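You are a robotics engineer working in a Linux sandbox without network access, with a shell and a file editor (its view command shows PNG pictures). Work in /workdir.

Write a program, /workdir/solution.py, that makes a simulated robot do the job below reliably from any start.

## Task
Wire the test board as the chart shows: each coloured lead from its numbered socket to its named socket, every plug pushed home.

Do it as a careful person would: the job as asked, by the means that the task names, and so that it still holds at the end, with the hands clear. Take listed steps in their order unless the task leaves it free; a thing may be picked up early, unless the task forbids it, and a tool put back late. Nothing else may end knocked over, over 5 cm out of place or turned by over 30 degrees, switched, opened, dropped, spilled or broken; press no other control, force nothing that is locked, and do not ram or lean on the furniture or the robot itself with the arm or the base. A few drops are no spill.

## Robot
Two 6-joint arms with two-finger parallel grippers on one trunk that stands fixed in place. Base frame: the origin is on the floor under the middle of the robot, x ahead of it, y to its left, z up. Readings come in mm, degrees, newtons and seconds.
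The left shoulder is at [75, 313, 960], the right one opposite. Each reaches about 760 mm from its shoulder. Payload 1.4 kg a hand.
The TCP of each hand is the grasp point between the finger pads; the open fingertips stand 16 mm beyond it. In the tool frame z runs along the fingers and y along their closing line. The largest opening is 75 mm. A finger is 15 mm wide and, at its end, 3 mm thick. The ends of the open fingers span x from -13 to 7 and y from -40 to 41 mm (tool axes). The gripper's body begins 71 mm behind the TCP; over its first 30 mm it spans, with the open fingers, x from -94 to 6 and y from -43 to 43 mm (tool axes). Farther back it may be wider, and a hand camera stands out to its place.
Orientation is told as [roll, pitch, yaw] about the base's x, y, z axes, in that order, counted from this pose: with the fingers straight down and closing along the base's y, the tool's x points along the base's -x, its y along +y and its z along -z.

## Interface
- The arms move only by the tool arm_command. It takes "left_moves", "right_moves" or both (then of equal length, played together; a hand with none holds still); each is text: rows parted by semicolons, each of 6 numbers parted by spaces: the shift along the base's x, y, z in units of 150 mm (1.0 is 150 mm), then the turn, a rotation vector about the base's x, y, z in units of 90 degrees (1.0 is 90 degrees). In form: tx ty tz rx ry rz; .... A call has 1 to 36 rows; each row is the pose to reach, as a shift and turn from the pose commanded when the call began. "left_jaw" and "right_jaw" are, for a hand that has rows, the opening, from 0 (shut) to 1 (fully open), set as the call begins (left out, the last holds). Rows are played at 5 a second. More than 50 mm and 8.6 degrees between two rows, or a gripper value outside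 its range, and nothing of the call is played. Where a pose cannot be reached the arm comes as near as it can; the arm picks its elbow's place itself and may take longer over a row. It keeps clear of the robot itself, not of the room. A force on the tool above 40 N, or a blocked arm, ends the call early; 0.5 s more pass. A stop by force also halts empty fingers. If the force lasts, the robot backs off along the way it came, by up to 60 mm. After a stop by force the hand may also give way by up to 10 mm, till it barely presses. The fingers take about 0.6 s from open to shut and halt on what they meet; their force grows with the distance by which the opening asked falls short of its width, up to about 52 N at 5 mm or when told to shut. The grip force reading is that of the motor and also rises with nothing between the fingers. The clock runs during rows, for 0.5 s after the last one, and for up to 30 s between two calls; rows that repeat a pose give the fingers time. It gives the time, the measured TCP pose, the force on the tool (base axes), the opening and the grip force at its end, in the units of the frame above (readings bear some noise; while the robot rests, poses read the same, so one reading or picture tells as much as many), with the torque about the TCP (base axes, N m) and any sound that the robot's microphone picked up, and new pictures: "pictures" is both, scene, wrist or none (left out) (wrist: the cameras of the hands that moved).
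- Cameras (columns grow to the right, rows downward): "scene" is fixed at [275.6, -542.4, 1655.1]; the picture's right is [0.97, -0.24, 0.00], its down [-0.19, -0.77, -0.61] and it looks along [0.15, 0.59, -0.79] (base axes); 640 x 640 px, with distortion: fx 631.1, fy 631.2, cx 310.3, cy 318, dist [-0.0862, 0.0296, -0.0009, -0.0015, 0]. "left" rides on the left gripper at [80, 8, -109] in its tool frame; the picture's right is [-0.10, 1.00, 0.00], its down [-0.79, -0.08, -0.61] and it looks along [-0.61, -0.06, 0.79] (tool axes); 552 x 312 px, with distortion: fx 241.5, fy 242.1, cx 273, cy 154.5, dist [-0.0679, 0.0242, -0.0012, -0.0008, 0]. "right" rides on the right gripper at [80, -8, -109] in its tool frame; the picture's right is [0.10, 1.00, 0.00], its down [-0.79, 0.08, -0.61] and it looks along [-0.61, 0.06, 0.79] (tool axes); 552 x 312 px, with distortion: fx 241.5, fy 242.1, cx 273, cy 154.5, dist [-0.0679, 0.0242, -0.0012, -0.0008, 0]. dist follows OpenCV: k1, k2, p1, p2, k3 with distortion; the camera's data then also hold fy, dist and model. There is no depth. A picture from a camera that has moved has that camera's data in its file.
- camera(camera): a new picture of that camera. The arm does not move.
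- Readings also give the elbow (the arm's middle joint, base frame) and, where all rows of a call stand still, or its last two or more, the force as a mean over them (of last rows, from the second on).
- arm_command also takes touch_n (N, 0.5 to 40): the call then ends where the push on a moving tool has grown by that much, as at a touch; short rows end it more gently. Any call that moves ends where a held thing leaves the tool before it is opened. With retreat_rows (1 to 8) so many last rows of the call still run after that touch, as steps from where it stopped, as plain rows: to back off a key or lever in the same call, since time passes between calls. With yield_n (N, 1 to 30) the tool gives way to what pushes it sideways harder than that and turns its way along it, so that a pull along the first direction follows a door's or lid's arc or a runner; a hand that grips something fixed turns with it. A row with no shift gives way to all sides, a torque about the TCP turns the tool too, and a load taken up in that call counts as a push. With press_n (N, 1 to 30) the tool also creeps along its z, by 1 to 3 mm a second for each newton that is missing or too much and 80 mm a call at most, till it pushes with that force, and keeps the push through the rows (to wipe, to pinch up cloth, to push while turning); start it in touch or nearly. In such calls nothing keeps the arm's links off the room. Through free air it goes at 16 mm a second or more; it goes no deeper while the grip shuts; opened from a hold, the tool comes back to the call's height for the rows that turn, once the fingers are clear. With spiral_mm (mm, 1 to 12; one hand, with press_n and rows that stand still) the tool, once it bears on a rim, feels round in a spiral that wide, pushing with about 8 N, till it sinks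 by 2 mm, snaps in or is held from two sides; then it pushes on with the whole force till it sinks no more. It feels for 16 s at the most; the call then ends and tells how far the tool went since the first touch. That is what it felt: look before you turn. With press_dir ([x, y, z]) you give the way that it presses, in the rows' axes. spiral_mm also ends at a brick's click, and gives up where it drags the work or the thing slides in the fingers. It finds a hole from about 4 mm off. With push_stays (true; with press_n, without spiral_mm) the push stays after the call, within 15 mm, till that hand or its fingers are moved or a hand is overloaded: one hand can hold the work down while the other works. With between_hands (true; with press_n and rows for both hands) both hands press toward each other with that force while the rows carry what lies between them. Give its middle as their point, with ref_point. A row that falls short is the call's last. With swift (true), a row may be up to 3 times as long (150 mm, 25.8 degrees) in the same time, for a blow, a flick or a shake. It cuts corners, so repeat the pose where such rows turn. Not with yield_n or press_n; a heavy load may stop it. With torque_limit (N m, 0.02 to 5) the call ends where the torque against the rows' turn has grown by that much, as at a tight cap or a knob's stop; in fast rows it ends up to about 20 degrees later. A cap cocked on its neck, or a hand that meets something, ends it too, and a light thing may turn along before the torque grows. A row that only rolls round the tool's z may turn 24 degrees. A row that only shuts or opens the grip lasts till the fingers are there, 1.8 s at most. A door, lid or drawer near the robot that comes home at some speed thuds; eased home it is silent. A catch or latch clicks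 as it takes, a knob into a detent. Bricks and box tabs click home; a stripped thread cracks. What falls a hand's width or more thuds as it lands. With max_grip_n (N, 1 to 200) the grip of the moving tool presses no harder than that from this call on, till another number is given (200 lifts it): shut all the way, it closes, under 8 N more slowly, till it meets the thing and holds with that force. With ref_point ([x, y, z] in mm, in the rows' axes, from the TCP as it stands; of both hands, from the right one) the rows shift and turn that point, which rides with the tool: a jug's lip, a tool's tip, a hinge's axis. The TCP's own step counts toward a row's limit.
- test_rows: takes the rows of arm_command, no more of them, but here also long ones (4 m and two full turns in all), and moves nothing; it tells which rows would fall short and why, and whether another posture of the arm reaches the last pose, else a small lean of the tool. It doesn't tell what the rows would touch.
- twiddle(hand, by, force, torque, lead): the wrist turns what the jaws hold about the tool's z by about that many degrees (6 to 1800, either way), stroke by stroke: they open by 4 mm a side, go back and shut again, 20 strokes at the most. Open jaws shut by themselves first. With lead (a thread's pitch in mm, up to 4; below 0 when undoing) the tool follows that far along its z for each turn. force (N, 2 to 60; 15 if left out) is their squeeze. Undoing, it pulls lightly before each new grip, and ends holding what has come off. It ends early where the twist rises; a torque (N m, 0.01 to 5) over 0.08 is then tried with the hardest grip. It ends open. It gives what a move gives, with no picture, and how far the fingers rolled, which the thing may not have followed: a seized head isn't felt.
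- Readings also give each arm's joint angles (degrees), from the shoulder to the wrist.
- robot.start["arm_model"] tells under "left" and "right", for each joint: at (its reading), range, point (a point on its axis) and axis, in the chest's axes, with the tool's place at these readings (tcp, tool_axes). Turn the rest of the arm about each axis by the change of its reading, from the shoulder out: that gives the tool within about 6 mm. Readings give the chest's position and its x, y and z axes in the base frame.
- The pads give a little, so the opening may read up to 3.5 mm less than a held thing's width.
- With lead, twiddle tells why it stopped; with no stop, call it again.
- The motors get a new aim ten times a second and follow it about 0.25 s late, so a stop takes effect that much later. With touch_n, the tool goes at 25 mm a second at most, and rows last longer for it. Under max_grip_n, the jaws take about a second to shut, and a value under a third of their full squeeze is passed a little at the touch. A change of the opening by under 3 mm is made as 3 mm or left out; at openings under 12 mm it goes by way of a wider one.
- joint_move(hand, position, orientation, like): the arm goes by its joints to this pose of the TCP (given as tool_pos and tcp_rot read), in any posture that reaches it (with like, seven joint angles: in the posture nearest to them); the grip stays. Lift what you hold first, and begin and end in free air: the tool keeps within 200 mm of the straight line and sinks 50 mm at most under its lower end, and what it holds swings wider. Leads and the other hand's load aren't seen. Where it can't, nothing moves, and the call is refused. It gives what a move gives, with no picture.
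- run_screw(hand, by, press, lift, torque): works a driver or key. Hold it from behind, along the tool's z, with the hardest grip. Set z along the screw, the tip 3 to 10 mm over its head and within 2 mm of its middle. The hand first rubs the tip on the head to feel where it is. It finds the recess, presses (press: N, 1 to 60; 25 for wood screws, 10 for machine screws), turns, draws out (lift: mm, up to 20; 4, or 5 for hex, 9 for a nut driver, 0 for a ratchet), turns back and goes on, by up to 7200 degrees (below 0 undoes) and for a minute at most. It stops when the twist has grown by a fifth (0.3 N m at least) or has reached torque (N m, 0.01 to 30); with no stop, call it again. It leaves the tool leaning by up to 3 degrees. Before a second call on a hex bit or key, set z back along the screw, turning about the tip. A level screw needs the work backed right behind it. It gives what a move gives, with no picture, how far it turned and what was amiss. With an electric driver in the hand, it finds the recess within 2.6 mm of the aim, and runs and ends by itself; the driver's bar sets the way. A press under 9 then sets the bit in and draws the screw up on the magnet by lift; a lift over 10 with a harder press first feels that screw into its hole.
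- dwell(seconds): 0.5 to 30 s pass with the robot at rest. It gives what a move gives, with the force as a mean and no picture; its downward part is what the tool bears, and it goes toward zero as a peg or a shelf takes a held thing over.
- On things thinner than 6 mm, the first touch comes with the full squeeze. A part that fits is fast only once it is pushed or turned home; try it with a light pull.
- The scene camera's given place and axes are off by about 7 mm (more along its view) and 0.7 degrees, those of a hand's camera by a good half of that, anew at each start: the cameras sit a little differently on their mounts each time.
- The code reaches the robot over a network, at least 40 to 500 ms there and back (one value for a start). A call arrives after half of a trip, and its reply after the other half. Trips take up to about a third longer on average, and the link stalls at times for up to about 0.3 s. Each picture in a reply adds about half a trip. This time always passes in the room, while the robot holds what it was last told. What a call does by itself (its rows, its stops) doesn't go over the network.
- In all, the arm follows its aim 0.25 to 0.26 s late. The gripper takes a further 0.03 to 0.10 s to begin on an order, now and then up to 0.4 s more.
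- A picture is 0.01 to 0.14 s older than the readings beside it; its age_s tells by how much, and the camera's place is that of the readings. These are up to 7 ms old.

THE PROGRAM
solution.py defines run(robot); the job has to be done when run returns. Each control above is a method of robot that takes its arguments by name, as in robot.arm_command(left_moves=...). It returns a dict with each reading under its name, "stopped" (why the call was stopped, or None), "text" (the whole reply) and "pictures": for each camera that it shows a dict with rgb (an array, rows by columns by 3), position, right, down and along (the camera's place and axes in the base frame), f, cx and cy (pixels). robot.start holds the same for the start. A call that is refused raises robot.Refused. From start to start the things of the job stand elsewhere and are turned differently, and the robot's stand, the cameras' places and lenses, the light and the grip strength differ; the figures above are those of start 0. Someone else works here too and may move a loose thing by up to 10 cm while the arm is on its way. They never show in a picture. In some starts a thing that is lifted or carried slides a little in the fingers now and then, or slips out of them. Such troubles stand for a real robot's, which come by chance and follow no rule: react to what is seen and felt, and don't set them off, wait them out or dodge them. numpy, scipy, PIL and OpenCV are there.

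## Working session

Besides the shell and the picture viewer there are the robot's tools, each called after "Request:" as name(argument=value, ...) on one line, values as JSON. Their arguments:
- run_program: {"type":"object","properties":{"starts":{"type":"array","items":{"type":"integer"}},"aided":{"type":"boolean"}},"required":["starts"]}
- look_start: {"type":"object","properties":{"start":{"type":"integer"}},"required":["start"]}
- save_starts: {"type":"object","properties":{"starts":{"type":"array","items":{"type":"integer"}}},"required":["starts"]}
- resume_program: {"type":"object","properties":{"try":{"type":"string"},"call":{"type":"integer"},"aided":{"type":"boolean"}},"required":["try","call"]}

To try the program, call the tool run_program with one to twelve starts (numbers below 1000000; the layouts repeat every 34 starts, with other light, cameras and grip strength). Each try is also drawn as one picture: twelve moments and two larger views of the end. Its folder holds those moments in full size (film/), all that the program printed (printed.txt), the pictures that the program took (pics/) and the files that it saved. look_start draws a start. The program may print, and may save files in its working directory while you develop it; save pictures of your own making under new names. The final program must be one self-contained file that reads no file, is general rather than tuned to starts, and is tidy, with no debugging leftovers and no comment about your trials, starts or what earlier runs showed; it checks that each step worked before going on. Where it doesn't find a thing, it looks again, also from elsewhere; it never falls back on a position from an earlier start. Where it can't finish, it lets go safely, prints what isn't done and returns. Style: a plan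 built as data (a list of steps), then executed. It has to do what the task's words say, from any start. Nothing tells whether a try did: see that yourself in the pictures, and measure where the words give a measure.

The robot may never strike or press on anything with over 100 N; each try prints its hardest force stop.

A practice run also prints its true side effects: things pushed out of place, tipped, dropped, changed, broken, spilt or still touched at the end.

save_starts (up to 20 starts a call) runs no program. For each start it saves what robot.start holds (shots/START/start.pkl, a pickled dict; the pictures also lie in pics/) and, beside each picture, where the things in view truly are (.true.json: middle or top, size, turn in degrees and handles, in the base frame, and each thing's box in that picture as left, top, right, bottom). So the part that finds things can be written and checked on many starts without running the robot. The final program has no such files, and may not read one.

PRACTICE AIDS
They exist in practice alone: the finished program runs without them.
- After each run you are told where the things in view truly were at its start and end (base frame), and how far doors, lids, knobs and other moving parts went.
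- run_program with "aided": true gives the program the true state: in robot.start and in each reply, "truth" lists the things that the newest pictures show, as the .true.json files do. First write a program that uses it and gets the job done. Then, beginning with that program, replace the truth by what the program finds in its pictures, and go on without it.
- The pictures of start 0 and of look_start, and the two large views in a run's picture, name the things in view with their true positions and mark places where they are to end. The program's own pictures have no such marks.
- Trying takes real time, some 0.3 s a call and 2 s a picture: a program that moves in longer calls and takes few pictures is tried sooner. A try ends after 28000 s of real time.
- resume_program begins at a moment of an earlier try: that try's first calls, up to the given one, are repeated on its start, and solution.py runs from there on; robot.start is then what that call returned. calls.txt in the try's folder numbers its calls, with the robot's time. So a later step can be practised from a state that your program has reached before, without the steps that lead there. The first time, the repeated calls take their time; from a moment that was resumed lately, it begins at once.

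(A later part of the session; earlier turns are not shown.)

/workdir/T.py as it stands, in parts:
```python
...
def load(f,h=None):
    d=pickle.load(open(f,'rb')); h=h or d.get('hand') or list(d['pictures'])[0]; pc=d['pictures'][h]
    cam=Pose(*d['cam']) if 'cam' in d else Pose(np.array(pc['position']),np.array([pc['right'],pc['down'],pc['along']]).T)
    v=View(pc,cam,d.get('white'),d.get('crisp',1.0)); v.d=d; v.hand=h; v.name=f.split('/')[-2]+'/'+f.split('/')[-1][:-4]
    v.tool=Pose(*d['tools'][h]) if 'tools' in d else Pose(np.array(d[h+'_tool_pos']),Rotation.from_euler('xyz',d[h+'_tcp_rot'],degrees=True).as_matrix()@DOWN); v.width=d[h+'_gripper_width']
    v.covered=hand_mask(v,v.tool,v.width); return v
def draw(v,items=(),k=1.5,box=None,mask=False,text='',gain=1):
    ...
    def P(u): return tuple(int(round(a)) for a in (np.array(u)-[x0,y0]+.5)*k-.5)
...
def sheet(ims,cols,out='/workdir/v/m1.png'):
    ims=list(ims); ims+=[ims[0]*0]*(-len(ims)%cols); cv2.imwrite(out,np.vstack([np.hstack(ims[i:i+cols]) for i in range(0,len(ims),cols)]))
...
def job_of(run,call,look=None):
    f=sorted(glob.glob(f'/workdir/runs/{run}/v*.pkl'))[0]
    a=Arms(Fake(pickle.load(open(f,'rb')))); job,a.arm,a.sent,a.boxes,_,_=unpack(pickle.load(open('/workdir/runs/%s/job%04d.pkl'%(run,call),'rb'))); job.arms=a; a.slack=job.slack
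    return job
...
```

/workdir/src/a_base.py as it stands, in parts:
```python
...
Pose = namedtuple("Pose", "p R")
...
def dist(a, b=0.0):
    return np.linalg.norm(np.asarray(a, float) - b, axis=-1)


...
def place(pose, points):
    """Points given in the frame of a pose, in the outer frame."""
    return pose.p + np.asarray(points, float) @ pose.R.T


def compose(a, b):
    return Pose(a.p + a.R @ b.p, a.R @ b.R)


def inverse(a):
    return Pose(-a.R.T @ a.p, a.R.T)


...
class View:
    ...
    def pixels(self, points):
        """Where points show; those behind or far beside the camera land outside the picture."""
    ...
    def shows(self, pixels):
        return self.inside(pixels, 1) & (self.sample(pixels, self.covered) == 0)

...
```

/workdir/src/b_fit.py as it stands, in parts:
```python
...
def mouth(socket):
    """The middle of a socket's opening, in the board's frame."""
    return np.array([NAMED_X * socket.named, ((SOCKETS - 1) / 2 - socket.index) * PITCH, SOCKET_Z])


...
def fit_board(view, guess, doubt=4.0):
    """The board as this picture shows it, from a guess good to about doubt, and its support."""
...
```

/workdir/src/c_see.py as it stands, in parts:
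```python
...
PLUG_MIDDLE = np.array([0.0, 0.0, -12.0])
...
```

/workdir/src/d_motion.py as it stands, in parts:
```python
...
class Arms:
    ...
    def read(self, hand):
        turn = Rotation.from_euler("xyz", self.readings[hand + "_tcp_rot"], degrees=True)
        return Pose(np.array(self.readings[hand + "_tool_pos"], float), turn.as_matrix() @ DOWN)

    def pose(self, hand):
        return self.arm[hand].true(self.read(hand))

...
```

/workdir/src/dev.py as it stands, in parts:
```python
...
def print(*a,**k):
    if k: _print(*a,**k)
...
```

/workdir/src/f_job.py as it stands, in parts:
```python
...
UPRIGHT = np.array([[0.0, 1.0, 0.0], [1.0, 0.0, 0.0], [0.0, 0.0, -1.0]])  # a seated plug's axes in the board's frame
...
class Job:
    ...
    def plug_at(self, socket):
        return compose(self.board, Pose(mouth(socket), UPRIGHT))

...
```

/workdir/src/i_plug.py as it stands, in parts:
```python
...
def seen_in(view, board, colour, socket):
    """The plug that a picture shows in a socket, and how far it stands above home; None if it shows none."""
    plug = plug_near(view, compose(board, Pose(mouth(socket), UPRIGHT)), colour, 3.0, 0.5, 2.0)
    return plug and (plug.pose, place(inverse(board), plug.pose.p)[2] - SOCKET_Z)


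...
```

Request:
run_program(starts=[3001,3003,3005,3008])

```text
start 3001: the program ran to its end; ended at 2517 s after 1325 calls; force stops 0; side effects: none; picture: runs/048_start3001/film.png
truly, at the start (base frame, mm): red lead middle [352.0, -371.0, 743.0]; red plug middle [331.0, -272.0, 747.0], turned 0.0 degrees; red plug middle [374.0, -273.0, 747.0], turned 0.0 degrees; green lead middle [444.0, 303.0, 743.0]; green plug middle [434.0, 203.0, 747.0], turned -173.0 degrees; green plug middle [476.0, 208.0, 747.0], turned -173.0 degrees; blue lead middle [661.0, -347.0, 743.0]; blue plug middle [586.0, -280.0, 747.0], turned 36.0 degrees; blue plug middle [620.0, -255.0, 747.0], turned 36.0 degrees; orange lead middle [270.0, 337.0, 743.0]; orange plug middle [253.0, 237.0, 747.0], turned -178.0 degrees; orange plug middle [295.0, 239.0, 747.0], turned -178.0 degrees; purple lead middle [543.0, 322.0, 743.0]; purple plug middle [522.0, 223.0, 747.0], turned -180.0 degrees; purple plug middle [564.0, 223.0, 747.0], turned -180.0 degrees; brown lead middle [436.0, -376.0, 743.0]
truly, at the end (base frame, mm): red lead middle [468.0, 80.0, 819.0]; red plug middle [378.0, 107.0, 788.0], turned -90.0 degrees; red plug middle [472.0, 23.0, 791.0], turned -90.0 degrees; green lead middle [444.0, 46.0, 790.0]; green plug middle [379.0, 65.0, 788.0], turned 89.0 degrees; green plug middle [474.0, 107.0, 788.0], turned 90.0 degrees; blue lead middle [475.0, 23.0, 832.0]; blue plug middle [474.0, -19.0, 788.0], turned 90.0 degrees; blue plug middle [379.0, 23.0, 788.0], turned 90.0 degrees; orange lead middle [415.0, 42.0, 812.0]; orange plug middle [379.0, -19.0, 788.0], turned 89.0 degrees; orange plug middle [474.0, 65.0, 788.0], turned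 90.0 degrees; purple lead middle [440.0, -99.0, 795.0]; purple plug middle [378.0, -61.0, 788.0], turned -91.0 degrees; purple plug middle [474.0, -104.0, 788.0], turned -90.0 degrees; brown lead middle [411.0, -140.0, 791.0]

start 3003: the program ran to its end; ended at 2690 s after 1346 calls; force stops 1, the hardest at 40 N; side effects: none; picture: runs/048_start3003/film.png
truly, at the start (base frame, mm): red lead middle [381.0, -297.0, 743.0]; red plug middle [341.0, -204.0, 747.0], turned 11.0 degrees; red plug middle [382.0, -196.0, 747.0], turned 11.0 degrees; green lead middle [449.0, 397.0, 743.0]; green plug middle [437.0, 297.0, 747.0], turned -175.0 degrees; green plug middle [479.0, 300.0, 747.0], turned -175.0 degrees; blue lead middle [483.0, -292.0, 745.0]; blue plug middle [518.0, -195.0, 747.0], turned -27.0 degrees; blue plug middle [552.0, -222.0, 747.0], turned -32.0 degrees; orange lead middle [249.0, 290.0, 744.0]; orange plug middle [227.0, 191.0, 747.0], turned 180.0 degrees; orange plug middle [269.0, 191.0, 747.0], turned 179.0 degrees; purple lead middle [611.0, 397.0, 743.0]; purple plug middle [547.0, 319.0, 747.0], turned 153.0 degrees; purple plug middle [584.0, 299.0, 747.0], turned 153.0 degrees; brown lead middle [455.0, -298.0, 744.0]
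truly, at the end (base frame, mm): red lead middle [463.0, 166.0, 833.0]; red plug middle [379.0, 207.0, 788.0], turned -90.0 degrees; red plug middle [474.0, 123.0, 788.0], turned -89.0 degrees; green lead middle [429.0, 151.0, 790.0]; green plug middle [379.0, 166.0, 788.0], turned 89.0 degrees; green plug middle [474.0, 208.0, 788.0], turned 90.0 degrees; blue lead middle [427.0, 57.0, 809.0]; blue plug middle [378.0, 123.0, 788.0], turned 89.0 degrees; blue plug middle [474.0, 81.0, 788.0], turned 91.0 degrees; orange lead middle [412.0, 114.0, 793.0]; orange plug middle [378.0, 80.0, 788.0], turned 90.0 degrees; orange plug middle [474.0, 165.0, 788.0], turned 89.0 degrees; purple lead middle [449.0, 62.0, 811.0]; purple plug middle [474.0, -3.0, 788.0], turned 90.0 degrees; purple plug middle [379.0, 39.0, 788.0], turned 89.0 degrees; brown lead middle [417.0, -56.0, 813.0]

start 3005: the program ran to its end; ended at 3021 s after 1664 calls; force stops 0; side effects: none; picture: runs/048_start3005/film.png
truly, at the start (base frame, mm): red lead middle [438.0, -314.0, 743.0]; red plug middle [398.0, -221.0, 747.0], turned 11.0 degrees; red plug middle [439.0, -213.0, 747.0], turned 11.0 degrees; green lead middle [489.0, 401.0, 743.0]; green plug middle [468.0, 302.0, 747.0], turned -180.0 degrees; green plug middle [510.0, 302.0, 747.0], turned -180.0 degrees; blue lead middle [524.0, -342.0, 743.0]; blue plug middle [504.0, -244.0, 747.0], turned 0.0 degrees; blue plug middle [546.0, -244.0, 747.0], turned 0.0 degrees; orange lead middle [306.0, 326.0, 743.0]; orange plug middle [287.0, 227.0, 747.0], turned -179.0 degrees; orange plug middle [329.0, 228.0, 747.0], turned -179.0 degrees; purple lead middle [702.0, 392.0, 743.0]; purple plug middle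 [632.0, 320.0, 747.0], turned 148.0 degrees; purple plug middle [667.0, 297.0, 747.0], turned 148.0 degrees; brown lead middle [601.0, -258.0, 743.0]
truly, at the end (base frame, mm): red lead middle [512.0, 164.0, 796.0]; red plug middle [429.0, 207.0, 789.0], turned -90.0 degrees; red plug middle [524.0, 123.0, 788.0], turned -91.0 degrees; green lead middle [481.0, 198.0, 811.0]; green plug middle [429.0, 165.0, 789.0], turned 90.0 degrees; green plug middle [524.0, 207.0, 789.0], turned 89.0 degrees; blue lead middle [475.0, 52.0, 811.0]; blue plug middle [524.0, 81.0, 789.0], turned -90.0 degrees; blue plug middle [429.0, 123.0, 788.0], turned -89.0 degrees; orange lead middle [491.0, 93.0, 802.0]; orange plug middle [524.0, 165.0, 788.0], turned 89.0 degrees; orange plug middle [429.0, 82.0, 788.0], turned 90.0 degrees; purple lead middle [510.0, 58.0, 797.0]; purple plug middle [524.0, -4.0, 788.0], turned 90.0 degrees; purple plug middle [429.0, 39.0, 788.0], turned 88.0 degrees; brown lead middle [525.0, -8.0, 807.0]

start 3008: the program ran to its end; ended at 2703 s after 1369 calls; force stops 0; side effects: none; picture: runs/048_start3008/film.png
truly, at the start (base frame, mm): red lead middle [403.0, -405.0, 743.0]; red plug middle [401.0, -304.0, 747.0], turned -11.0 degrees; red plug middle [442.0, -312.0, 747.0], turned -11.0 degrees; green lead middle [498.0, 330.0, 743.0]; green plug middle [490.0, 225.0, 747.0], turned -177.0 degrees; green plug middle [526.0, 238.0, 747.0], turned -177.0 degrees; blue lead middle [642.0, -373.0, 743.0]; blue plug middle [634.0, -273.0, 747.0], turned -7.0 degrees; blue plug middle [675.0, -278.0, 747.0], turned -7.0 degrees; orange lead middle [325.0, 238.0, 743.0]; orange plug middle [307.0, 139.0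, 747.0], turned -178.0 degrees; orange plug middle [349.0, 140.0, 747.0], turned -178.0 degrees; purple lead middle [566.0, 297.0, 743.0]; purple plug middle [572.0, 196.0, 747.0], turned -165.0 degrees; purple plug middle [613.0, 208.0, 747.0], turned -165.0 degrees; brown lead middle [552.0, -359.0, 743.0]
truly, at the end (base frame, mm): red lead middle [503.0, 68.0, 823.0]; red plug middle [429.0, 108.0, 789.0], turned -90.0 degrees; red plug middle [524.0, 23.0, 788.0], turned -90.0 degrees; green lead middle [512.0, 43.0, 800.0]; green plug middle [524.0, 107.0, 788.0], turned 89.0 degrees; green plug middle [429.0, 65.0, 788.0], turned 89.0 degrees; blue lead middle [462.0, 22.0, 799.0]; blue plug middle [525.0, -21.0, 790.0], turned -91.0 degrees; blue plug middle [429.0, 23.0, 789.0], turned -91.0 degrees; orange lead middle [485.0, -9.0, 792.0]; orange plug middle [429.0, -19.0, 788.0], turned 90.0 degrees; orange plug middle [524.0, 65.0, 788.0], turned 89.0 degrees; purple lead middle [482.0, -37.0, 792.0]; purple plug middle [524.0, -103.0, 788.0], turned -90.0 degrees; purple plug middle [429.0, -61.0, 788.0], turned -91.0 degrees; brown lead middle [464.0, -135.0, 793.0]
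```

```bash
cd /workdir; for r in runs/048*; do echo "== $r"; grep -E '^(STEPFAIL|FAILED|END|heights_seen|inspect|PLAN)|passed its limit' $r/log.txt | cut -c1-420; done
```

```text
== runs/048_start3001
PLAN [('or', 'l', 25), ('or', 'l', 30), ('or', 'l', 25), ('gr', 'l', 25), ('gr', 'l', 30), ('gr', 'l', 25), ('pu', 'r', 25), ('pu', 'r', 30), ('pu', 'r', 25), ('br', 'r', 25), ('br', 'r', 30), ('br', 'r', 25), ('ye', 'r', 25), ('ye', 'r', 30), ('ye', 'r', 25), ('re', 'l', 25), ('re', 'l', 30), ('re', 'l', 25), ('bl', 'r', 25), ('bl', 'r', 30), ('bl', 'r', 25), ('wh', 'r', 25), ('wh', 'r', 30), ('wh', 'r', 25)]
END [('re', 2), ('gr', 2), ('bl', 2), ('or', 2), ('pu', 2), ('br', 2), ('wh', 2), ('ye', 2)] t 2475.8
heights_seen 1.5s [[1.3], [1.8, -0.1, 0.1], [-0.0], [-0.1], [0.8], [-0.1], [0.5], [-0.0], [0.7], [0.2], [1.2], [0.6], [0.3], [0.5], [1.4], [-0.8]]
inspect 1.5s True [('red', 2), ('green', 2), ('blue', 2), ('orange', 2), ('purple', 2), ('brown', 2), ('white', 2), ('yellow', 2)] t 2506.6 07:16:00
== runs/048_start3003
PLAN [('or', 'l', 25), ('or', 'l', 35), ('or', 'l', 25), ('gr', 'l', 25), ('gr', 'l', 35), ('gr', 'l', 25), ('pu', 'l', 25), ('pu', 'l', 35), ('pu', 'l', 25), ('br', 'r', 25), ('br', 'r', 35), ('br', 'r', 25), ('ye', 'r', 25), ('ye', 'r', 35), ('ye', 'r', 25), ('re', 'l', 25), ('re', 'l', 35), ('re', 'l', 25), ('bl', 'l', 25), ('bl', 'l', 35), ('bl', 'l', 25), ('wh', 'r', 25), ('wh', 'r', 35), ('wh', 'r', 25)]
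STEPFAIL pick_up blue its plug was missed ['pick_up', 'grip_lying']
  mv r t 2041.0 [527.4, -179.1, 755.0] [-0.2, -24.7, 44.3] err [0.6, -3.8, 22.3] F [3.0, -1.4, 9.9] w 22.4 stopped in row 1 (right hand): the force on the tool passed its limit at 40 N (the reading ['stops so far: 1, the hardest at 40 N']
STEPFAIL pick_up blue its plug was missed ['pick_up', 'grip_lying']
END [('re', 2), ('gr', 2), ('bl', 2), ('or', 2), ('pu', 2), ('br', 2), ('wh', 2), ('ye', 2)] t 2648.5
heights_seen 1.9s [[0.5], [-0.0], [0.3], [-0.2], [0.9], [-0.0], [-0.2], [-0.1], [0.0], [-0.0], [0.8], [0.1], [0.5], [0.5], [0.2], [0.7]]
inspect 1.9s True [('red', 2), ('green', 2), ('blue', 2), ('orange', 2), ('purple', 2), ('brown', 2), ('white', 2), ('yellow', 2)] t 2679.5 07:18:25
== runs/048_start3005
PLAN [('or', 'l', 25), ('or', 'l', 35), ('or', 'l', 25), ('gr', 'l', 25), ('gr', 'l', 35), ('gr', 'l', 25), ('pu', 'l', 30), ('pu', 'l', 35), ('pu', 'l', 30), ('br', 'r', 25), ('br', 'r', 35), ('br', 'r', 25), ('ye', 'r', 25), ('ye', 'r', 35), ('ye', 'r', 25), ('re', 'l', 25), ('re', 'l', 35), ('re', 'l', 25), ('bl', 'l', 25), ('bl', 'l', 35), ('bl', 'l', 25), ('wh', 'r', 30), ('wh', 'r', 35), ('wh', 'r', 30)]
STEPFAIL take_from_helper purple the plug was not seen in the other hand ['take_from_helper', 'hand_over']
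STEPFAIL take_from_helper purple the plug was not seen in the other hand ['take_from_helper', 'hand_over']
STEPFAIL take_from_helper purple the plug could not be handed over ['take_from_helper', 'hand_over']
heights_seen 1.2s [[0.5], [1.5, 0.3, 0.6], [0.3], [0.3], [0.3], [-0.1]]
inspect 1.2s True [('red', 0), ('green', 2), ('blue', 0), ('orange', 2), ('purple', 2), ('brown', 0), ('white', 0), ('yellow', 0)] t 1219.3 06:51:33
STEPFAIL plug_in white the plug has slipped in the right hand ['plug_in', 'carry', 'travel', 'check_grips']
STEPFAIL pull_out white the plug has slipped in the right hand ['pull_out', 'move', 'check_grips']
STEPFAIL give_to_helper white an arm was stopped on its way ['give_to_helper', 'hand_over', 'travel', 'travel']
heights_seen 1.1s [[0.3], [1.2], [0.8], [0.8], [0.1], [0.1], [0.2], [0.1], [1.4], [0.2], [0.5], [-0.1], [-2.2], [0.6], [0.2]]
inspect 1.1s True [('red', 2), ('green', 2), ('blue', 2), ('orange', 2), ('purple', 2), ('brown', 2), ('white', 1), ('yellow', 2)] t 2650.4 07:19:47
STEPFAIL pull_out white its plug was missed ['pull_out', 'grip_seated']
STEPFAIL pull_out white its plug was missed ['pull_out', 'grip_seated']
END [('re', 2), ('gr', 2), ('bl', 2), ('or', 2), ('pu', 2), ('br', 2), ('wh', 2), ('ye', 2)] t 2987.2
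heights_seen 1.7s [[0.3], [1.1], [0.8], [1.7, 0.8, 0.5], [-2.8], [0.2], [0.2], [0.1], [3.1, -4.4, 1.4], [0.2], [0.6], [-0.4], [-1.8], [0.6], [0.7], [-0.0]]
inspect 1.7s True [('red', 2), ('green', 2), ('blue', 2), ('orange', 2), ('purple', 2), ('brown', 2), ('white', 2), ('yellow', 2)] t 3015.2 07:26:08
== runs/048_start3008
PLAN [('or', 'l', 25), ('or', 'l', 35), ('or', 'l', 25), ('gr', 'l', 25), ('gr', 'l', 35), ('gr', 'l', 25), ('pu', 'r', 25), ('pu', 'r', 35), ('pu', 'r', 25), ('br', 'r', 25), ('br', 'r', 35), ('br', 'r', 25), ('ye', 'r', 25), ('ye', 'r', 35), ('ye', 'r', 25), ('re', 'l', 25), ('re', 'l', 35), ('re', 'l', 25), ('bl', 'l', 30), ('bl', 'l', 35), ('bl', 'l', 30), ('wh', 'r', 25), ('wh', 'r', 35), ('wh', 'r', 25)]
END [('re', 2), ('gr', 2), ('bl', 2), ('or', 2), ('pu', 2), ('br', 2), ('wh', 2), ('ye', 2)] t 2608.9
heights_seen 1.6s [[0.8], [0.9], [0.4], [-0.1], [1.5, 1.3, 2.4], [0.7], [0.3], [-0.0], [0.6], [0.2], [1.0], [0.2], [0.5], [0.7], [0.4], [-3.0]]
inspect 1.6s False [('red', 2), ('green', 2), ('blue', 2), ('orange', 2), ('purple', 2), ('brown', 2), ('white', 2), ('yellow', 2)] t 2644.7 07:18:39
PLAN [('or', 'l', 25), ('or', 'l', 35), ('or', 'l', 25), ('gr', 'l', 25), ('gr', 'l', 35), ('gr', 'l', 25), ('pu', 'r', 25), ('pu', 'r', 35), ('pu', 'r', 25), ('br', 'r', 25), ('br', 'r', 35), ('br', 'r', 25), ('ye', 'r', 25), ('ye', 'r', 35), ('ye', 'r', 25), ('re', 'l', 25), ('re', 'l', 35), ('re', 'l', 25), ('bl', 'l', 30), ('bl', 'l', 35), ('bl', 'l', 30), ('wh', 'r', 25), ('wh', 'r', 35), ('wh', 'r', 25)]
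STEPFAIL press_again blue its plug was missed ['press_again', 'grip_seated']
END [('re', 2), ('gr', 2), ('bl', 2), ('or', 2), ('pu', 2), ('br', 2), ('wh', 2), ('ye', 2)] t 2684.1
heights_seen 0.9s [[-0.6], [0.7], [0.4], [-0.1], [1.4], [1.2], [-3.1], [0.3], [0.5], [0.1], [0.7], [0.4], [0.6], [0.7], [0.7], [0.1]]
inspect 0.9s True [('red', 2), ('green', 2), ('blue', 2), ('orange', 2), ('purple', 2), ('brown', 2), ('white', 2), ('yellow', 2)] t 2696.0 07:19:20
```

View /workdir/runs/048_start3001/film.png

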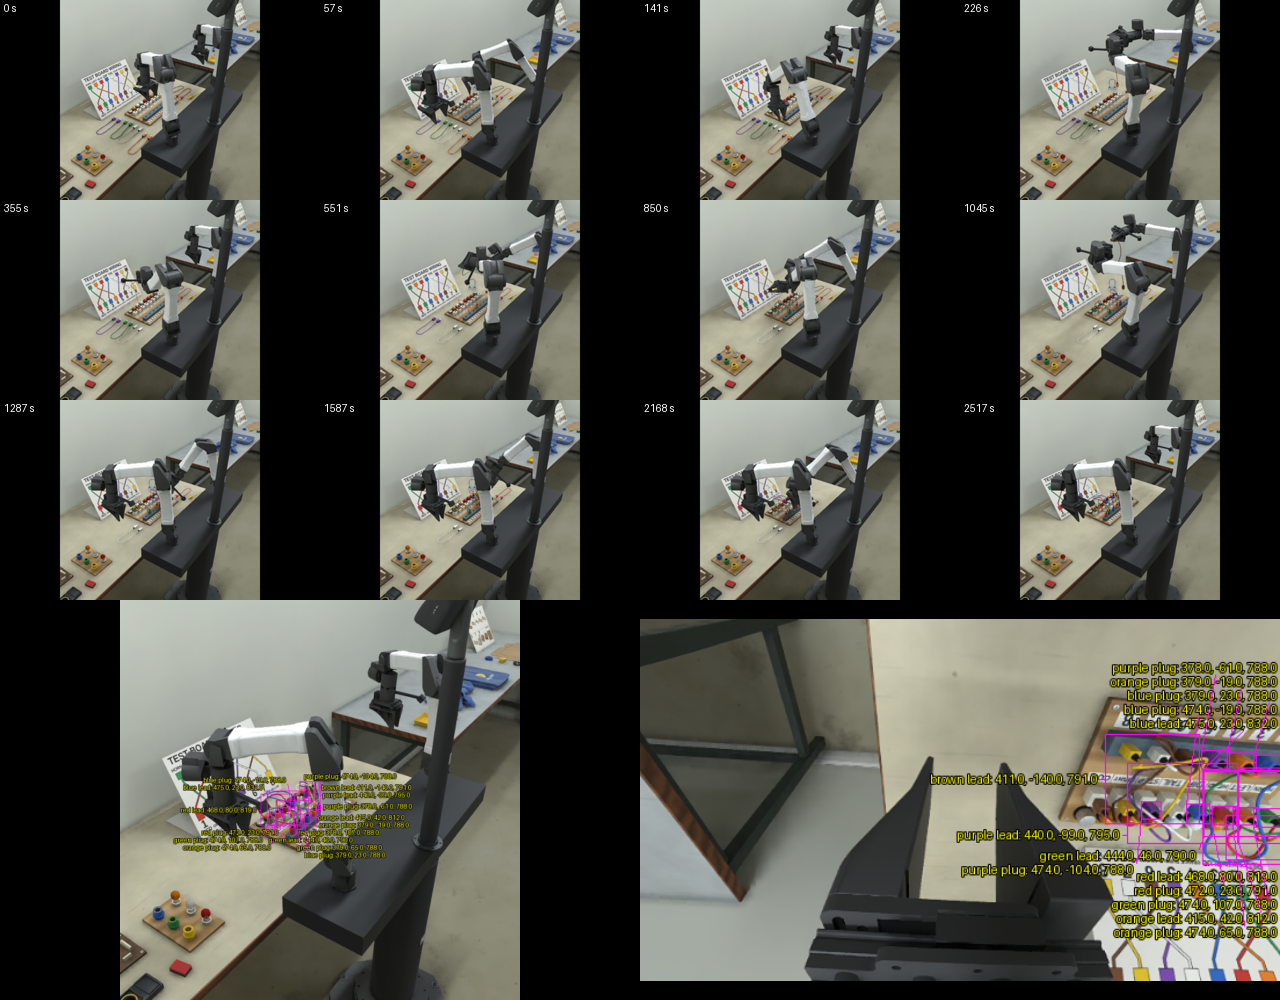

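```bash
cd /workdir; ./S 048_start3001 200 | head -90; cat K; cat S
```

```text
orange(l): pick@58 give@78 take@92 catc@106 plug@122 take@153 plug@173
green(l): pick@200 give@222 take@235 catc@249 plug@264 take@309 plug@327
purple(r): pick@367 take@390 catc@405 plug@421 take@454 plug@473
brown(r): pick@503 give@527 take@549 catc@566 plug@581 take@611 plug@630
yellow(r): pick@686 give@711 take@724 catc@738 plug@753 take@810 plug@829
red(l): pick@852 take@877 catc@890 plug@908 take@948 plug@967
blue(r): pick@995 give@1019 take@1032 catc@1047 plug@1066 take@1110 plug@1129
white(r): pick@1166 take@1189 catc@1204 plug@1218 take@1249 plug@1269
call(1): end@07:15:47END [('re', 2), ('gr', 2), ('bl', 2), ('or', 2), ('pu', 2), ('br', 2), ('wh', 2), ('ye', 2)] t 2475.8
#!/bin/bash
# K run call [tail n] [regex] [width]: the log of the step that began at that call
awk -v c=$2 '/^KEEP/{on=($6==c)} on' /workdir/runs/$1/log.txt | grep -v '\[\]$' | grep -vE '^ *(~|\^|File|Traceback|raise|$)' | grep -E "${4:-.}" | tail -n ${3:-30} | sed -E 's/\.0([],) ])/\1/g; s/, / /g; s/ plug.//g; s/[()\x27]//g; s/^ +//; s/ +$//; s/ [0-9.]+s / /; s/ t [0-9.]+ / /' | cut -c1-${5:-170}
#!/bin/bash
# S run [n]: step summary of a run
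grep -E '^(KEEP|STEPFAIL|END|FAILED)' /workdir/runs/$1/log.txt | awk '/^KEEP/{ if($3!=c){printf "\n%s(%s):",$3,substr($4,1,1); c=$3}; printf " %s@%s",substr($2,1,4),$6; next} /^STEPFAIL/{gsub(/[][\047,]/,""); n=NF; printf "!%s<%s>",$n=="move"?$(n-1)".move":$n,substr($4" "$5" "$6" "$7,1,14); next} {print}' | cut -c1-${2:-420}
```

```bash
cd /workdir; ./K 048_start3001 908 26 . 220; echo; ./K 048_start3001 948 24 . 200; echo; ./K 048_start3001 967 40 . 200
```

```text
mv l [450.9 16.8 817.1] [0.2 -25.9 -0.7] err [0.1 -0.5 3.4] F [-0.3 0.7 1.7] w 15
mv l [451.2 17.2 815.3] [0.4 -25.8 -0.6] err [0.5 -0.1 2.8] F [-0.6 0.6 0.5] w 15
mv l [450.9 17.2 814] [0.3 -25.9 -0.6] err [0.2 -0.1 2.7] F [-0.1 0 1.4] w 15
mv l [450.9 16.9 813.3] [0.3 -25.9 -0.6] err [0.2 -0.4 3.2] F [0.9 0 1.9] w 15
mv l [450.6 17.2 811.9] [0.3 -25.9 -0.6] err [-0 -0.1 3] F [-3.1 2 1.8] w 15
mv l [450.5 17.1 811.5] [0.3 -25.8 -0.7] err [-0.1 -0.2 3.8] F [-1.2 0.5 2.9] w 15
mv l [450.6 17.3 810.9] [0.4 -25.8 -0.6] err [0 -0 4.4] F [-2.2 2.3 3.6] w 15
mv l [450.6 17.2 809.9] [0.4 -25.9 -0.6] err [0 -0.1 4.6] F [0.2 0.3 6.5] w 15
mv l [450.6 17.3 809.9] [0.3 -25.9 -0.6] err [0 -0 5.3] F [0 -0.2 6] w 15
mv l [450.8 17.3 809.1] [0.3 -25.9 -0.6] err [0.2 -0 5.2] F [-1.5 0.4 7.1] w 15
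mv l [450.9 17.4 809.1] [0.3 -25.9 -0.6] err [0.3 0.1 5.9] F [-1.7 0.6 7.8] w 15
mv l [451 17.4 809] [0.3 -26 -0.6] err [0.4 0.1 6.5] F [-1 -0.4 7.8] w 15
mv l [450.7 17.3 808.1] [0.4 -26 -0.6] err [0.2 -0 6.3] F [-1.1 0.1 8.5] w 15
lower at [-1.5 0 0] bears -10.5
look l 167
mv l [450.6 17.9 806] [0.1 -26 -0.6] err [10.3 -5.1 8.6] F [-2.47 1.35 7.38] w 15
mv l [449.4 17.6 804.8] [0.1 -26.1 -0.7] err [13.7 -7.9 11.9] F [1.12 -1.47 11.63] w 15
mv l [449.2 17.4 803.3] [0.3 -25.7 -0.9] err [16.3 -9.6 14.3] F [-3.14 2.06 14.8] w 15
mv l [448.1 18.4 801.1] [0.2 -25.9 -0.8] err [20.2 -11.4 16.5] F [-0.07 -0.73 17.65] w 15
mv l [448.3 18.7 800.8] [0.4 -25.7 -0.9] err [20.4 -11.1 16.3] F [-0.5 -0.3 16.5] w 15
mv l [447.8 18.7 799.6] [0.6 -25.6 -1.1] err [23.2 -12.9 19] F [-2.3 1.06 19.73] w 15  [heard: snap]
mv l [451 18 802.5] [0.4 -26.1 -0.7] err [5.6 -2.2 7.1] F [-2 0.5 7.9] w 15
push_home True None
mv l [449.7 19.5 802.4] [0.9 -25.6 -0.9] err [-1.3 1.5 -0.1] F [2.6 -3.7 0] w 28
mv l [449.7 19.6 802.5] [0.9 -25.6 -0.9] err [-1.3 1.6 0.1] F [2.22 -2.92 -0.6] w 28
mv l [427.4 17.7 851] [0.5 -25.8 -1] err [0.6 -0.3 -0.8] F [4.3 -4.1 0] w 28

look r 168
held_plug 42.43 [-12.3 0.5 10.2] slant 84.02 lean 111.76 centre [490.6 -205.2 936.5]
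mv l [427.7 18.9 851.5] [0.7 -26 -0.9] err [1 0.9 -0.3] F [3.4 -3.6 0] w 30.8
mv l [427.1 19 971.5] [0.8 -25.9 -1.1] err [0.4 1 -0.3] F [-0.3 2.1 -3.4] w 30.8
mv l [280.5 430.1 1001.3] [0.3 -0.2 -0] err [0.5 0.1 1.3] F [-0.7 -1.5 -0.1] w 30.8
meeting left [464.3 16.7 1055] [84 0 -143] 24.24 right [489.7 -14.8 1051.2] [-92.4 -5.5 151.1] 26.28 margin 36.97
mv r [487.4 -224.6 979.2] [-56.3 24.9 98.4] err [1.1 -0.2 -3.2] F [-0.3 -0.2 -2.7] w 15
mv r [492 -18.5 1048.2] [-92.1 -5.6 150.9] err [2.3 -3.7 -3] F [-3.9 -2 1] w 15
mv r [491.3 -17.6 1048.3] [-92.2 -5.5 151] err [1.5 -2.8 -2.9] F [-1.47 -1.23 1.05] w 15
mv l [422.4 73 1061.2] [83.9 -0.1 -142.7] err [-0.1 0.7 -1.1] F [-3.44 1.02 -0.47] w 30.8
look r 169
held_plug 41.86 [-12.5 0.6 10.3] slant 84.05 lean 84.92 centre [474.8 2 1050.3]
look l 170
plug_near 56.59 d [1.2 5.7 -0.9] turn 3.38 [475.4 7.6 1049.4] wide -22 lean 86
mv l [450.5 39.8 1049.8] [85.7 -1.8 -141.3] err [-0.4 0.9 -2.2] F [-3.15 2.79 0.01] w 30.8
look l 171
plug_near 50.1 d [-2.4 1.4 1] turn 1.46 [473.1 9.1 1050.6] wide -26 lean 84
mv l [464.5 21.7 1052.1] [84.7 -2.5 -141.6] err [-0.1 1.6 -2.1] F [-4.07 4.11 -0.37] w 31.1
mv l [465.9 22.2 1052.8] [84.7 -2.3 -141.4] err [1.2 2.1 -1.4] F [-3.73 3.07 -0.35] w 15.4
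mv r [493 -18.1 1050.6] [-92.9 -5.2 150.7] err [3.3 -3.3 -0.6] F [-2.18 -2.14 1.51] w 29.7
mv r [458.6 -76.5 1045.3] [-92.5 -5.9 151.4] err [2.9 -0.6 -2.9] F [3.2 1.4 -1.4] w 29.7
look l 172
held_plug 25.7 [5.3 0.6 26.6] slant 28.98 lean 83.06 centre [475.9 8.8 1052]
mv r [282.1 -430.2 999.3] [-0.3 -0.6 0.2] err [2.1 -0.2 -0.7] F [-2.99 1.02 -2.05] w 29.7

KEEPin red left call 967 real 07:03:46 {left: neck}
mv l [362.7 101.2 974.6] [0.5 -29.3 -1] err [1.1 0.5 1.8] F [-2 0.1 0] w 15.4
mv l [362.4 101.7 856.2] [0.5 -29.2 -0.6] err [0.8 1 3.4] F [-0.4 -0.19 1.56] w 15.4
mv l [362 100.9 855.3] [0.4 -28.9 -0.7] err [0.5 0.2 2.5] F [-2.27 1.45 0.59] w 15
look l 173
held_plug 27.64 [6 0.5 28.6] slant 33.33 lean 4.59 centre [371.5 101.2 838.7]
fit_board 405.92 d [-1.5 0.4 -0.7]
mv l [361.7 101 831.5] [0.5 -28.9 -0.7] err [0.2 0.3 2.6] F [-1.3 1.9 1.8] w 15
mv l [352.9 102.7 829.6] [0.7 -32.5 -0.9] err [-0.3 1.6 0.7] F [2.9 -2.5 0.6] w 15
mv l [352.9 101.3 822] [0.5 -32.8 -0.8] err [-0.2 0.2 3] F [0.5 0.5 1.9] w 15
mv l [353.5 101.5 820] [0.5 -32.7 -0.8] err [0.3 0.3 2.3] F [-0.3 0.7 1.2] w 15
mv l [353.1 101.7 818.1] [0.5 -32.6 -0.7] err [-0 0.5 1.6] F [0.8 -1.3 0.5] w 15
mv l [352.8 101.2 817.3] [0.5 -32.7 -0.8] err [-0.3 0.1 2] F [1 -0.6 2] w 15
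mv l [352.6 101.7 815.6] [0.5 -32.7 -0.7] err [-0.5 0.5 1.5] F [-1.2 0.9 1.4] w 15
mv l [352.6 102 814.6] [0.6 -32.6 -0.7] err [-0.5 0.8 1.6] F [-0.4 0.5 3.4] w 15
mv l [352.7 101.9 814] [0.5 -32.6 -0.7] err [-0.4 0.7 2.2] F [-2 1.7 4.5] w 15
mv l [352.8 101.9 813.3] [0.5 -32.6 -0.7] err [-0.3 0.7 2.7] F [-1.6 1.4 6.2] w 15
mv l [352.9 102 813.2] [0.5 -32.7 -0.7] err [-0.2 0.8 3.4] F [-2 2 6.4] w 15
mv l [352.8 101.8 812.9] [0.6 -32.7 -0.8] err [-0.3 0.6 3.8] F [-2.1 0.8 7.4] w 15
mv l [353 101.9 811.5] [0.6 -32.7 -0.7] err [-0.1 0.7 3.1] F [-1.7 0.6 8.6] w 15
lower at [-5 0 0] bears -5.5
look l 174
mv l [352.2 102 811] [0.3 -32.5 -0.7] err [11.3 -5.5 7.8] F [1.3 -2.43 5.28] w 15
mv l [351.3 101.5 809.8] [0.4 -32.6 -0.8] err [13.8 -7.9 10.4] F [-0.89 0.35 11.34] w 15
mv l [351 101.9 807.9] [0.3 -32.5 -0.6] err [18 -9.9 12.4] F [-3.31 1.57 15.72] w 15
mv l [349.9 102.2 805.6] [0.6 -32.2 -0.8] err [22.8 -12.7 14.1] F [-1.35 0.13 16.07] w 15
mv l [349.2 103.1 802.9] [0.3 -32.4 -0.4] err [27 -14.5 15.1] F [-0.12 -0.29 16.25] w 15  [heard: snap]
mv l [351.8 102.1 804.7] [0.3 -32.6 -0.3] err [12.6 -6.4 8.2] F [-1.7 0.5 6.2] w 15
push_home True None
mv l [351.2 102.3 805.5] [0.9 -32.2 -0.9] err [-0.6 0.2 0.8] F [3.7 -2.9 -1.1] w 28
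mv l [351.1 102.4 805.4] [0.9 -32.1 -0.9] err [-0.7 0.3 0.7] F [1.45 -1.55 -1.1] w 28
mv l [322.8 101.8 870.9] [0.9 -32.3 -0.8] err [0.7 -0.2 -0.1] F [0.6 0.3 -2.9] w 28
```

```bash
cd /workdir; cat T.py; ls runs/048_start3001 | grep -v pkl; ls runs/048_start3001/pics | wc -l
```

```text
# offline helpers
import glob,pickle,time,sys,os
exec(''.join(open(f).read() for f in sorted(glob.glob('/workdir/src/[a-z]_*.py'))))
np.set_printoptions(precision=1,suppress=True,linewidth=170)
def rpy(R): return Rotation.from_matrix(R@DOWN).as_euler('xyz',degrees=True)
def load(f,h=None):
    d=pickle.load(open(f,'rb')); h=h or d.get('hand') or list(d['pictures'])[0]; pc=d['pictures'][h]
    cam=Pose(*d['cam']) if 'cam' in d else Pose(np.array(pc['position']),np.array([pc['right'],pc['down'],pc['along']]).T)
    v=View(pc,cam,d.get('white'),d.get('crisp',1.0)); v.d=d; v.hand=h; v.name=f.split('/')[-2]+'/'+f.split('/')[-1][:-4]
    v.tool=Pose(*d['tools'][h]) if 'tools' in d else Pose(np.array(d[h+'_tool_pos']),Rotation.from_euler('xyz',d[h+'_tcp_rot'],degrees=True).as_matrix()@DOWN); v.width=d[h+'_gripper_width']
    v.covered=hand_mask(v,v.tool,v.width); return v
def draw(v,items=(),k=1.5,box=None,mask=False,text='',gain=1):
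    im=np.clip(v.rgb[...,::-1]*gain,0,255).astype(np.uint8)
    x0,y0,x1,y1=box or (0,0,552,312)
    im=cv2.copyMakeBorder(im,200,200,200,200,0)[y0+200:y1+200,x0+200:x1+200]
    im=cv2.resize(im,None,fx=k,fy=k,interpolation=cv2.INTER_CUBIC)
    def P(u): return tuple(int(round(a)) for a in (np.array(u)-[x0,y0]+.5)*k-.5)
    if mask:
        for c in cv2.findContours(v.covered,cv2.RETR_LIST,cv2.CHAIN_APPROX_SIMPLE)[0]: cv2.polylines(im,[np.array([P(u[0]) for u in c])],True,(0,255,255))
    for it in items:
        if isinstance(it,tuple) and len(it)==2 and callable(it[0]):
            m,ps=it; e=m((ps.R.T@(v.pose.p-ps.p))[None]); pts=e.points[0] if e.points.ndim==3 else e.points
            for u in v.pixels(place(ps,pts[e.weight[0]>.2])): cv2.circle(im,P(u),1,(255,0,255) if m is board_model else (0,255,0),-1)
        else:
            for u in v.pixels(np.atleast_2d(it)): cv2.circle(im,P(u),3,(255,255,0),1)
    im=np.ascontiguousarray(im[::-1,::-1]); cv2.putText(im,v.name+' '+text,(2,12),0,.42,(255,0,255),1); return im
def sheet(ims,cols,out='/workdir/v/m1.png'):
    ims=list(ims); ims+=[ims[0]*0]*(-len(ims)%cols); cv2.imwrite(out,np.vstack([np.hstack(ims[i:i+cols]) for i in range(0,len(ims),cols)]))
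def board_of(run): return Pose(*pickle.load(open(f'runs/{run}/state.pkl','rb'))[0])
def whites(run):
    W={}
    for h,n in(('left',6),('right',12)):
        v=load(f'runs/{run}/v{n-2:03d}.pkl'); W[h]=np.median(label_white(v,fit_board(v,board_of(run),6)[0]),0)
    return W
def whites(run):
    b=board_of(run); V=[load(f'runs/{run}/v{n:03d}.pkl') for n in (3,4,5,6,9,10,11,12)]
    return {h:np.median(np.concatenate([label_white(v,fit_board(v,b,6)[0]) for v in V if v.hand==h]),0) for h in HANDS}
exec(open('/workdir/src/dev.py').read().split('def pack(x)')[1].join(['def pack(x)','']).split('_calls=')[0])
class Fake:
    def __init__(s,d): s.start=d
def job_of(run,call,look=None):
    f=sorted(glob.glob(f'/workdir/runs/{run}/v*.pkl'))[0]
    a=Arms(Fake(pickle.load(open(f,'rb')))); job,a.arm,a.sent,a.boxes,_,_=unpack(pickle.load(open('/workdir/runs/%s/job%04d.pkl'%(run,call),'rb'))); job.arms=a; a.slack=job.slack
    return job
import re
def looks(run,call):
    on=False; out=[]
    for l in open(f'/workdir/runs/{run}/log.txt'):
        if l.startswith('KEEP'): on=str(call) in (l.split()[5],l.split()[3])
        m=re.match(r'  look \w (\d+)',l)
        if on and m: out.append(f'/workdir/runs/{run}/v{int(m[1]):03d}.pkl')
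    return out
calls.txt
film
film.png
log.txt
pics
printed.txt
solution.py
466
```

```bash
cd /workdir; ls runs/048_start3001/film | head -40; cat runs/048_start3001/printed.txt | head; tail -5 runs/048_start3001/calls.txt | cut -c1-300; ls runs/048_start3001/pics | tail -5; cat ev_h2.py | head -60
```

```text
00_0s.png
01_57s.png
02_141s.png
03_226s.png
04_355s.png
05_551s.png
06_850s.png
07_1045s.png
08_1287s.png
09_1587s.png
10_2168s.png
11_2517s.png
1321 2508.3 s arm_command
1322 2510.3 s arm_command
1323 2511.8 s arm_command
1324 2513.4 s arm_command
1325 2516.4 s arm_command
969_right.png
973_right.json
973_right.png
984_left.json
984_left.png
exec(open('T.py').read())
import re
run=sys.argv[1]; lo,hi,st=map(int,sys.argv[2:5]); L=open(f'runs/{run}/log.txt').read().split('\n'); n=None; col=None; ims=[]; k=0
for l in L:
    if l.startswith('KEEP'): col=l.split()[2]; call=int(l.split()[5])
    m=re.match(r'  look \w (\d+)',l)
    if m: n=int(m[1])
    if l.startswith('hanging_plug') and lo<=n<=hi:
        k+=1
        if k%st: continue
        mid=np.array(eval(re.search(r'exp (\[.*?\])',l)[1])); v=load(f'runs/{run}/v{n:03d}.pkl')
        if col=='white': job_of(run,call).cover_chart(v)
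        far=dist(mid,v.tool.p); t=time.process_time(); r=hanging_plug(v,col,mid,(30,40) if far<80 else (.7*far,.45*far)); t=time.process_time()-t
        print(n,col,'far %d'%far,'old',l.split(']',1)[1][:40],'new',r and (int(r.support),place(r.pose,PLUG_MIDDLE).round(),r.pose.R[2,2].round(1)),'%.1fs'%t)
        ims.append(draw(v,[mid]+([(plug_model,r.pose)] if r else []),k=.9))
sheet(ims[:15],3)
```

```bash
cd /workdir; cat > ev_proud.py <<'E'
exec(open('T.py').read())
run=sys.argv[1]; colour=sys.argv[2]; named=sys.argv[3]=='1'; first=int(sys.argv[4])
call=int(sorted(glob.glob(f'runs/{run}/job*.pkl'))[-1][-8:-4]); job=job_of(run,call)
lead=[l for l in job.leads if l.colour==colour][0]; s=lead.named if named else lead.numbered
ims=[]
for f in sorted(glob.glob(f'runs/{run}/v*.pkl'))[first-1:]:
    v=load(f); P=job.plug_at(s); u=v.pixels(place(P,PLUG_MIDDLE))
    if not v.shows(u[None])[0] or dist(v.pose.p,P.p)>300: continue
    b,sup=fit_board(v,job.board,2.0)
    r=seen_in(v,b,colour,s)
    print(v.name,v.hand,int(sup),'d',int(dist(v.pose.p,P.p)),r and (round(r[1],1),place(inverse(b),place(r[0],PLUG_MIDDLE))-mouth(s)))
    x,y=u.round().astype(int)
    ims.append(draw(v,[(plug_model,compose(b,Pose(mouth(s),UPRIGHT)))] if os.environ.get('M') else [],k=3,box=(x-45,y-45,x+45,y+45)))
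sheet(ims[-15:],5)
E
python3 ev_proud.py 048_start3001 red 1 166
```

```text
048_start3001/v166 left 191 d 195 None
048_start3001/v167 left 159 d 166 None
048_start3001/v173 left 405 d 281 (np.float64(1.2), array([ 0.4, -1. , 13.2]))
048_start3001/v174 left 298 d 271 (np.float64(2.0), array([ 0.3, -0.9, 14. ]))
048_start3001/v194 right 139 d 187 (np.float64(1.2), array([ 0.2,  1.7, 13.2]))
048_start3001/v195 right 196 d 166 (np.float64(1.8), array([-0.3,  1.7, 13.8]))
048_start3001/v196 right 165 d 167 (np.float64(1.8), array([ 0. ,  1.7, 13.8]))
048_start3001/v202 right 263 d 258 None
048_start3001/v203 right 361 d 244 (np.float64(4.2), array([ 1.3, -0.1, 16.2]))
048_start3001/v204 right 309 d 241 (np.float64(2.8), array([ 0.9, -1.1, 14.8]))
048_start3001/v218 right 74 d 210 (np.float64(2.0), array([-0.1,  2.3, 13.9]))
048_start3001/v219 right 150 d 187 (np.float64(2.0), array([-0.5,  2.1, 14. ]))
048_start3001/v228 left 489 d 296 (np.float64(1.3), array([ 1.1, -1.2, 13.3]))
048_start3001/v229 left 364 d 279 (np.float64(1.5), array([ 1.7,  0. , 13.5]))
```

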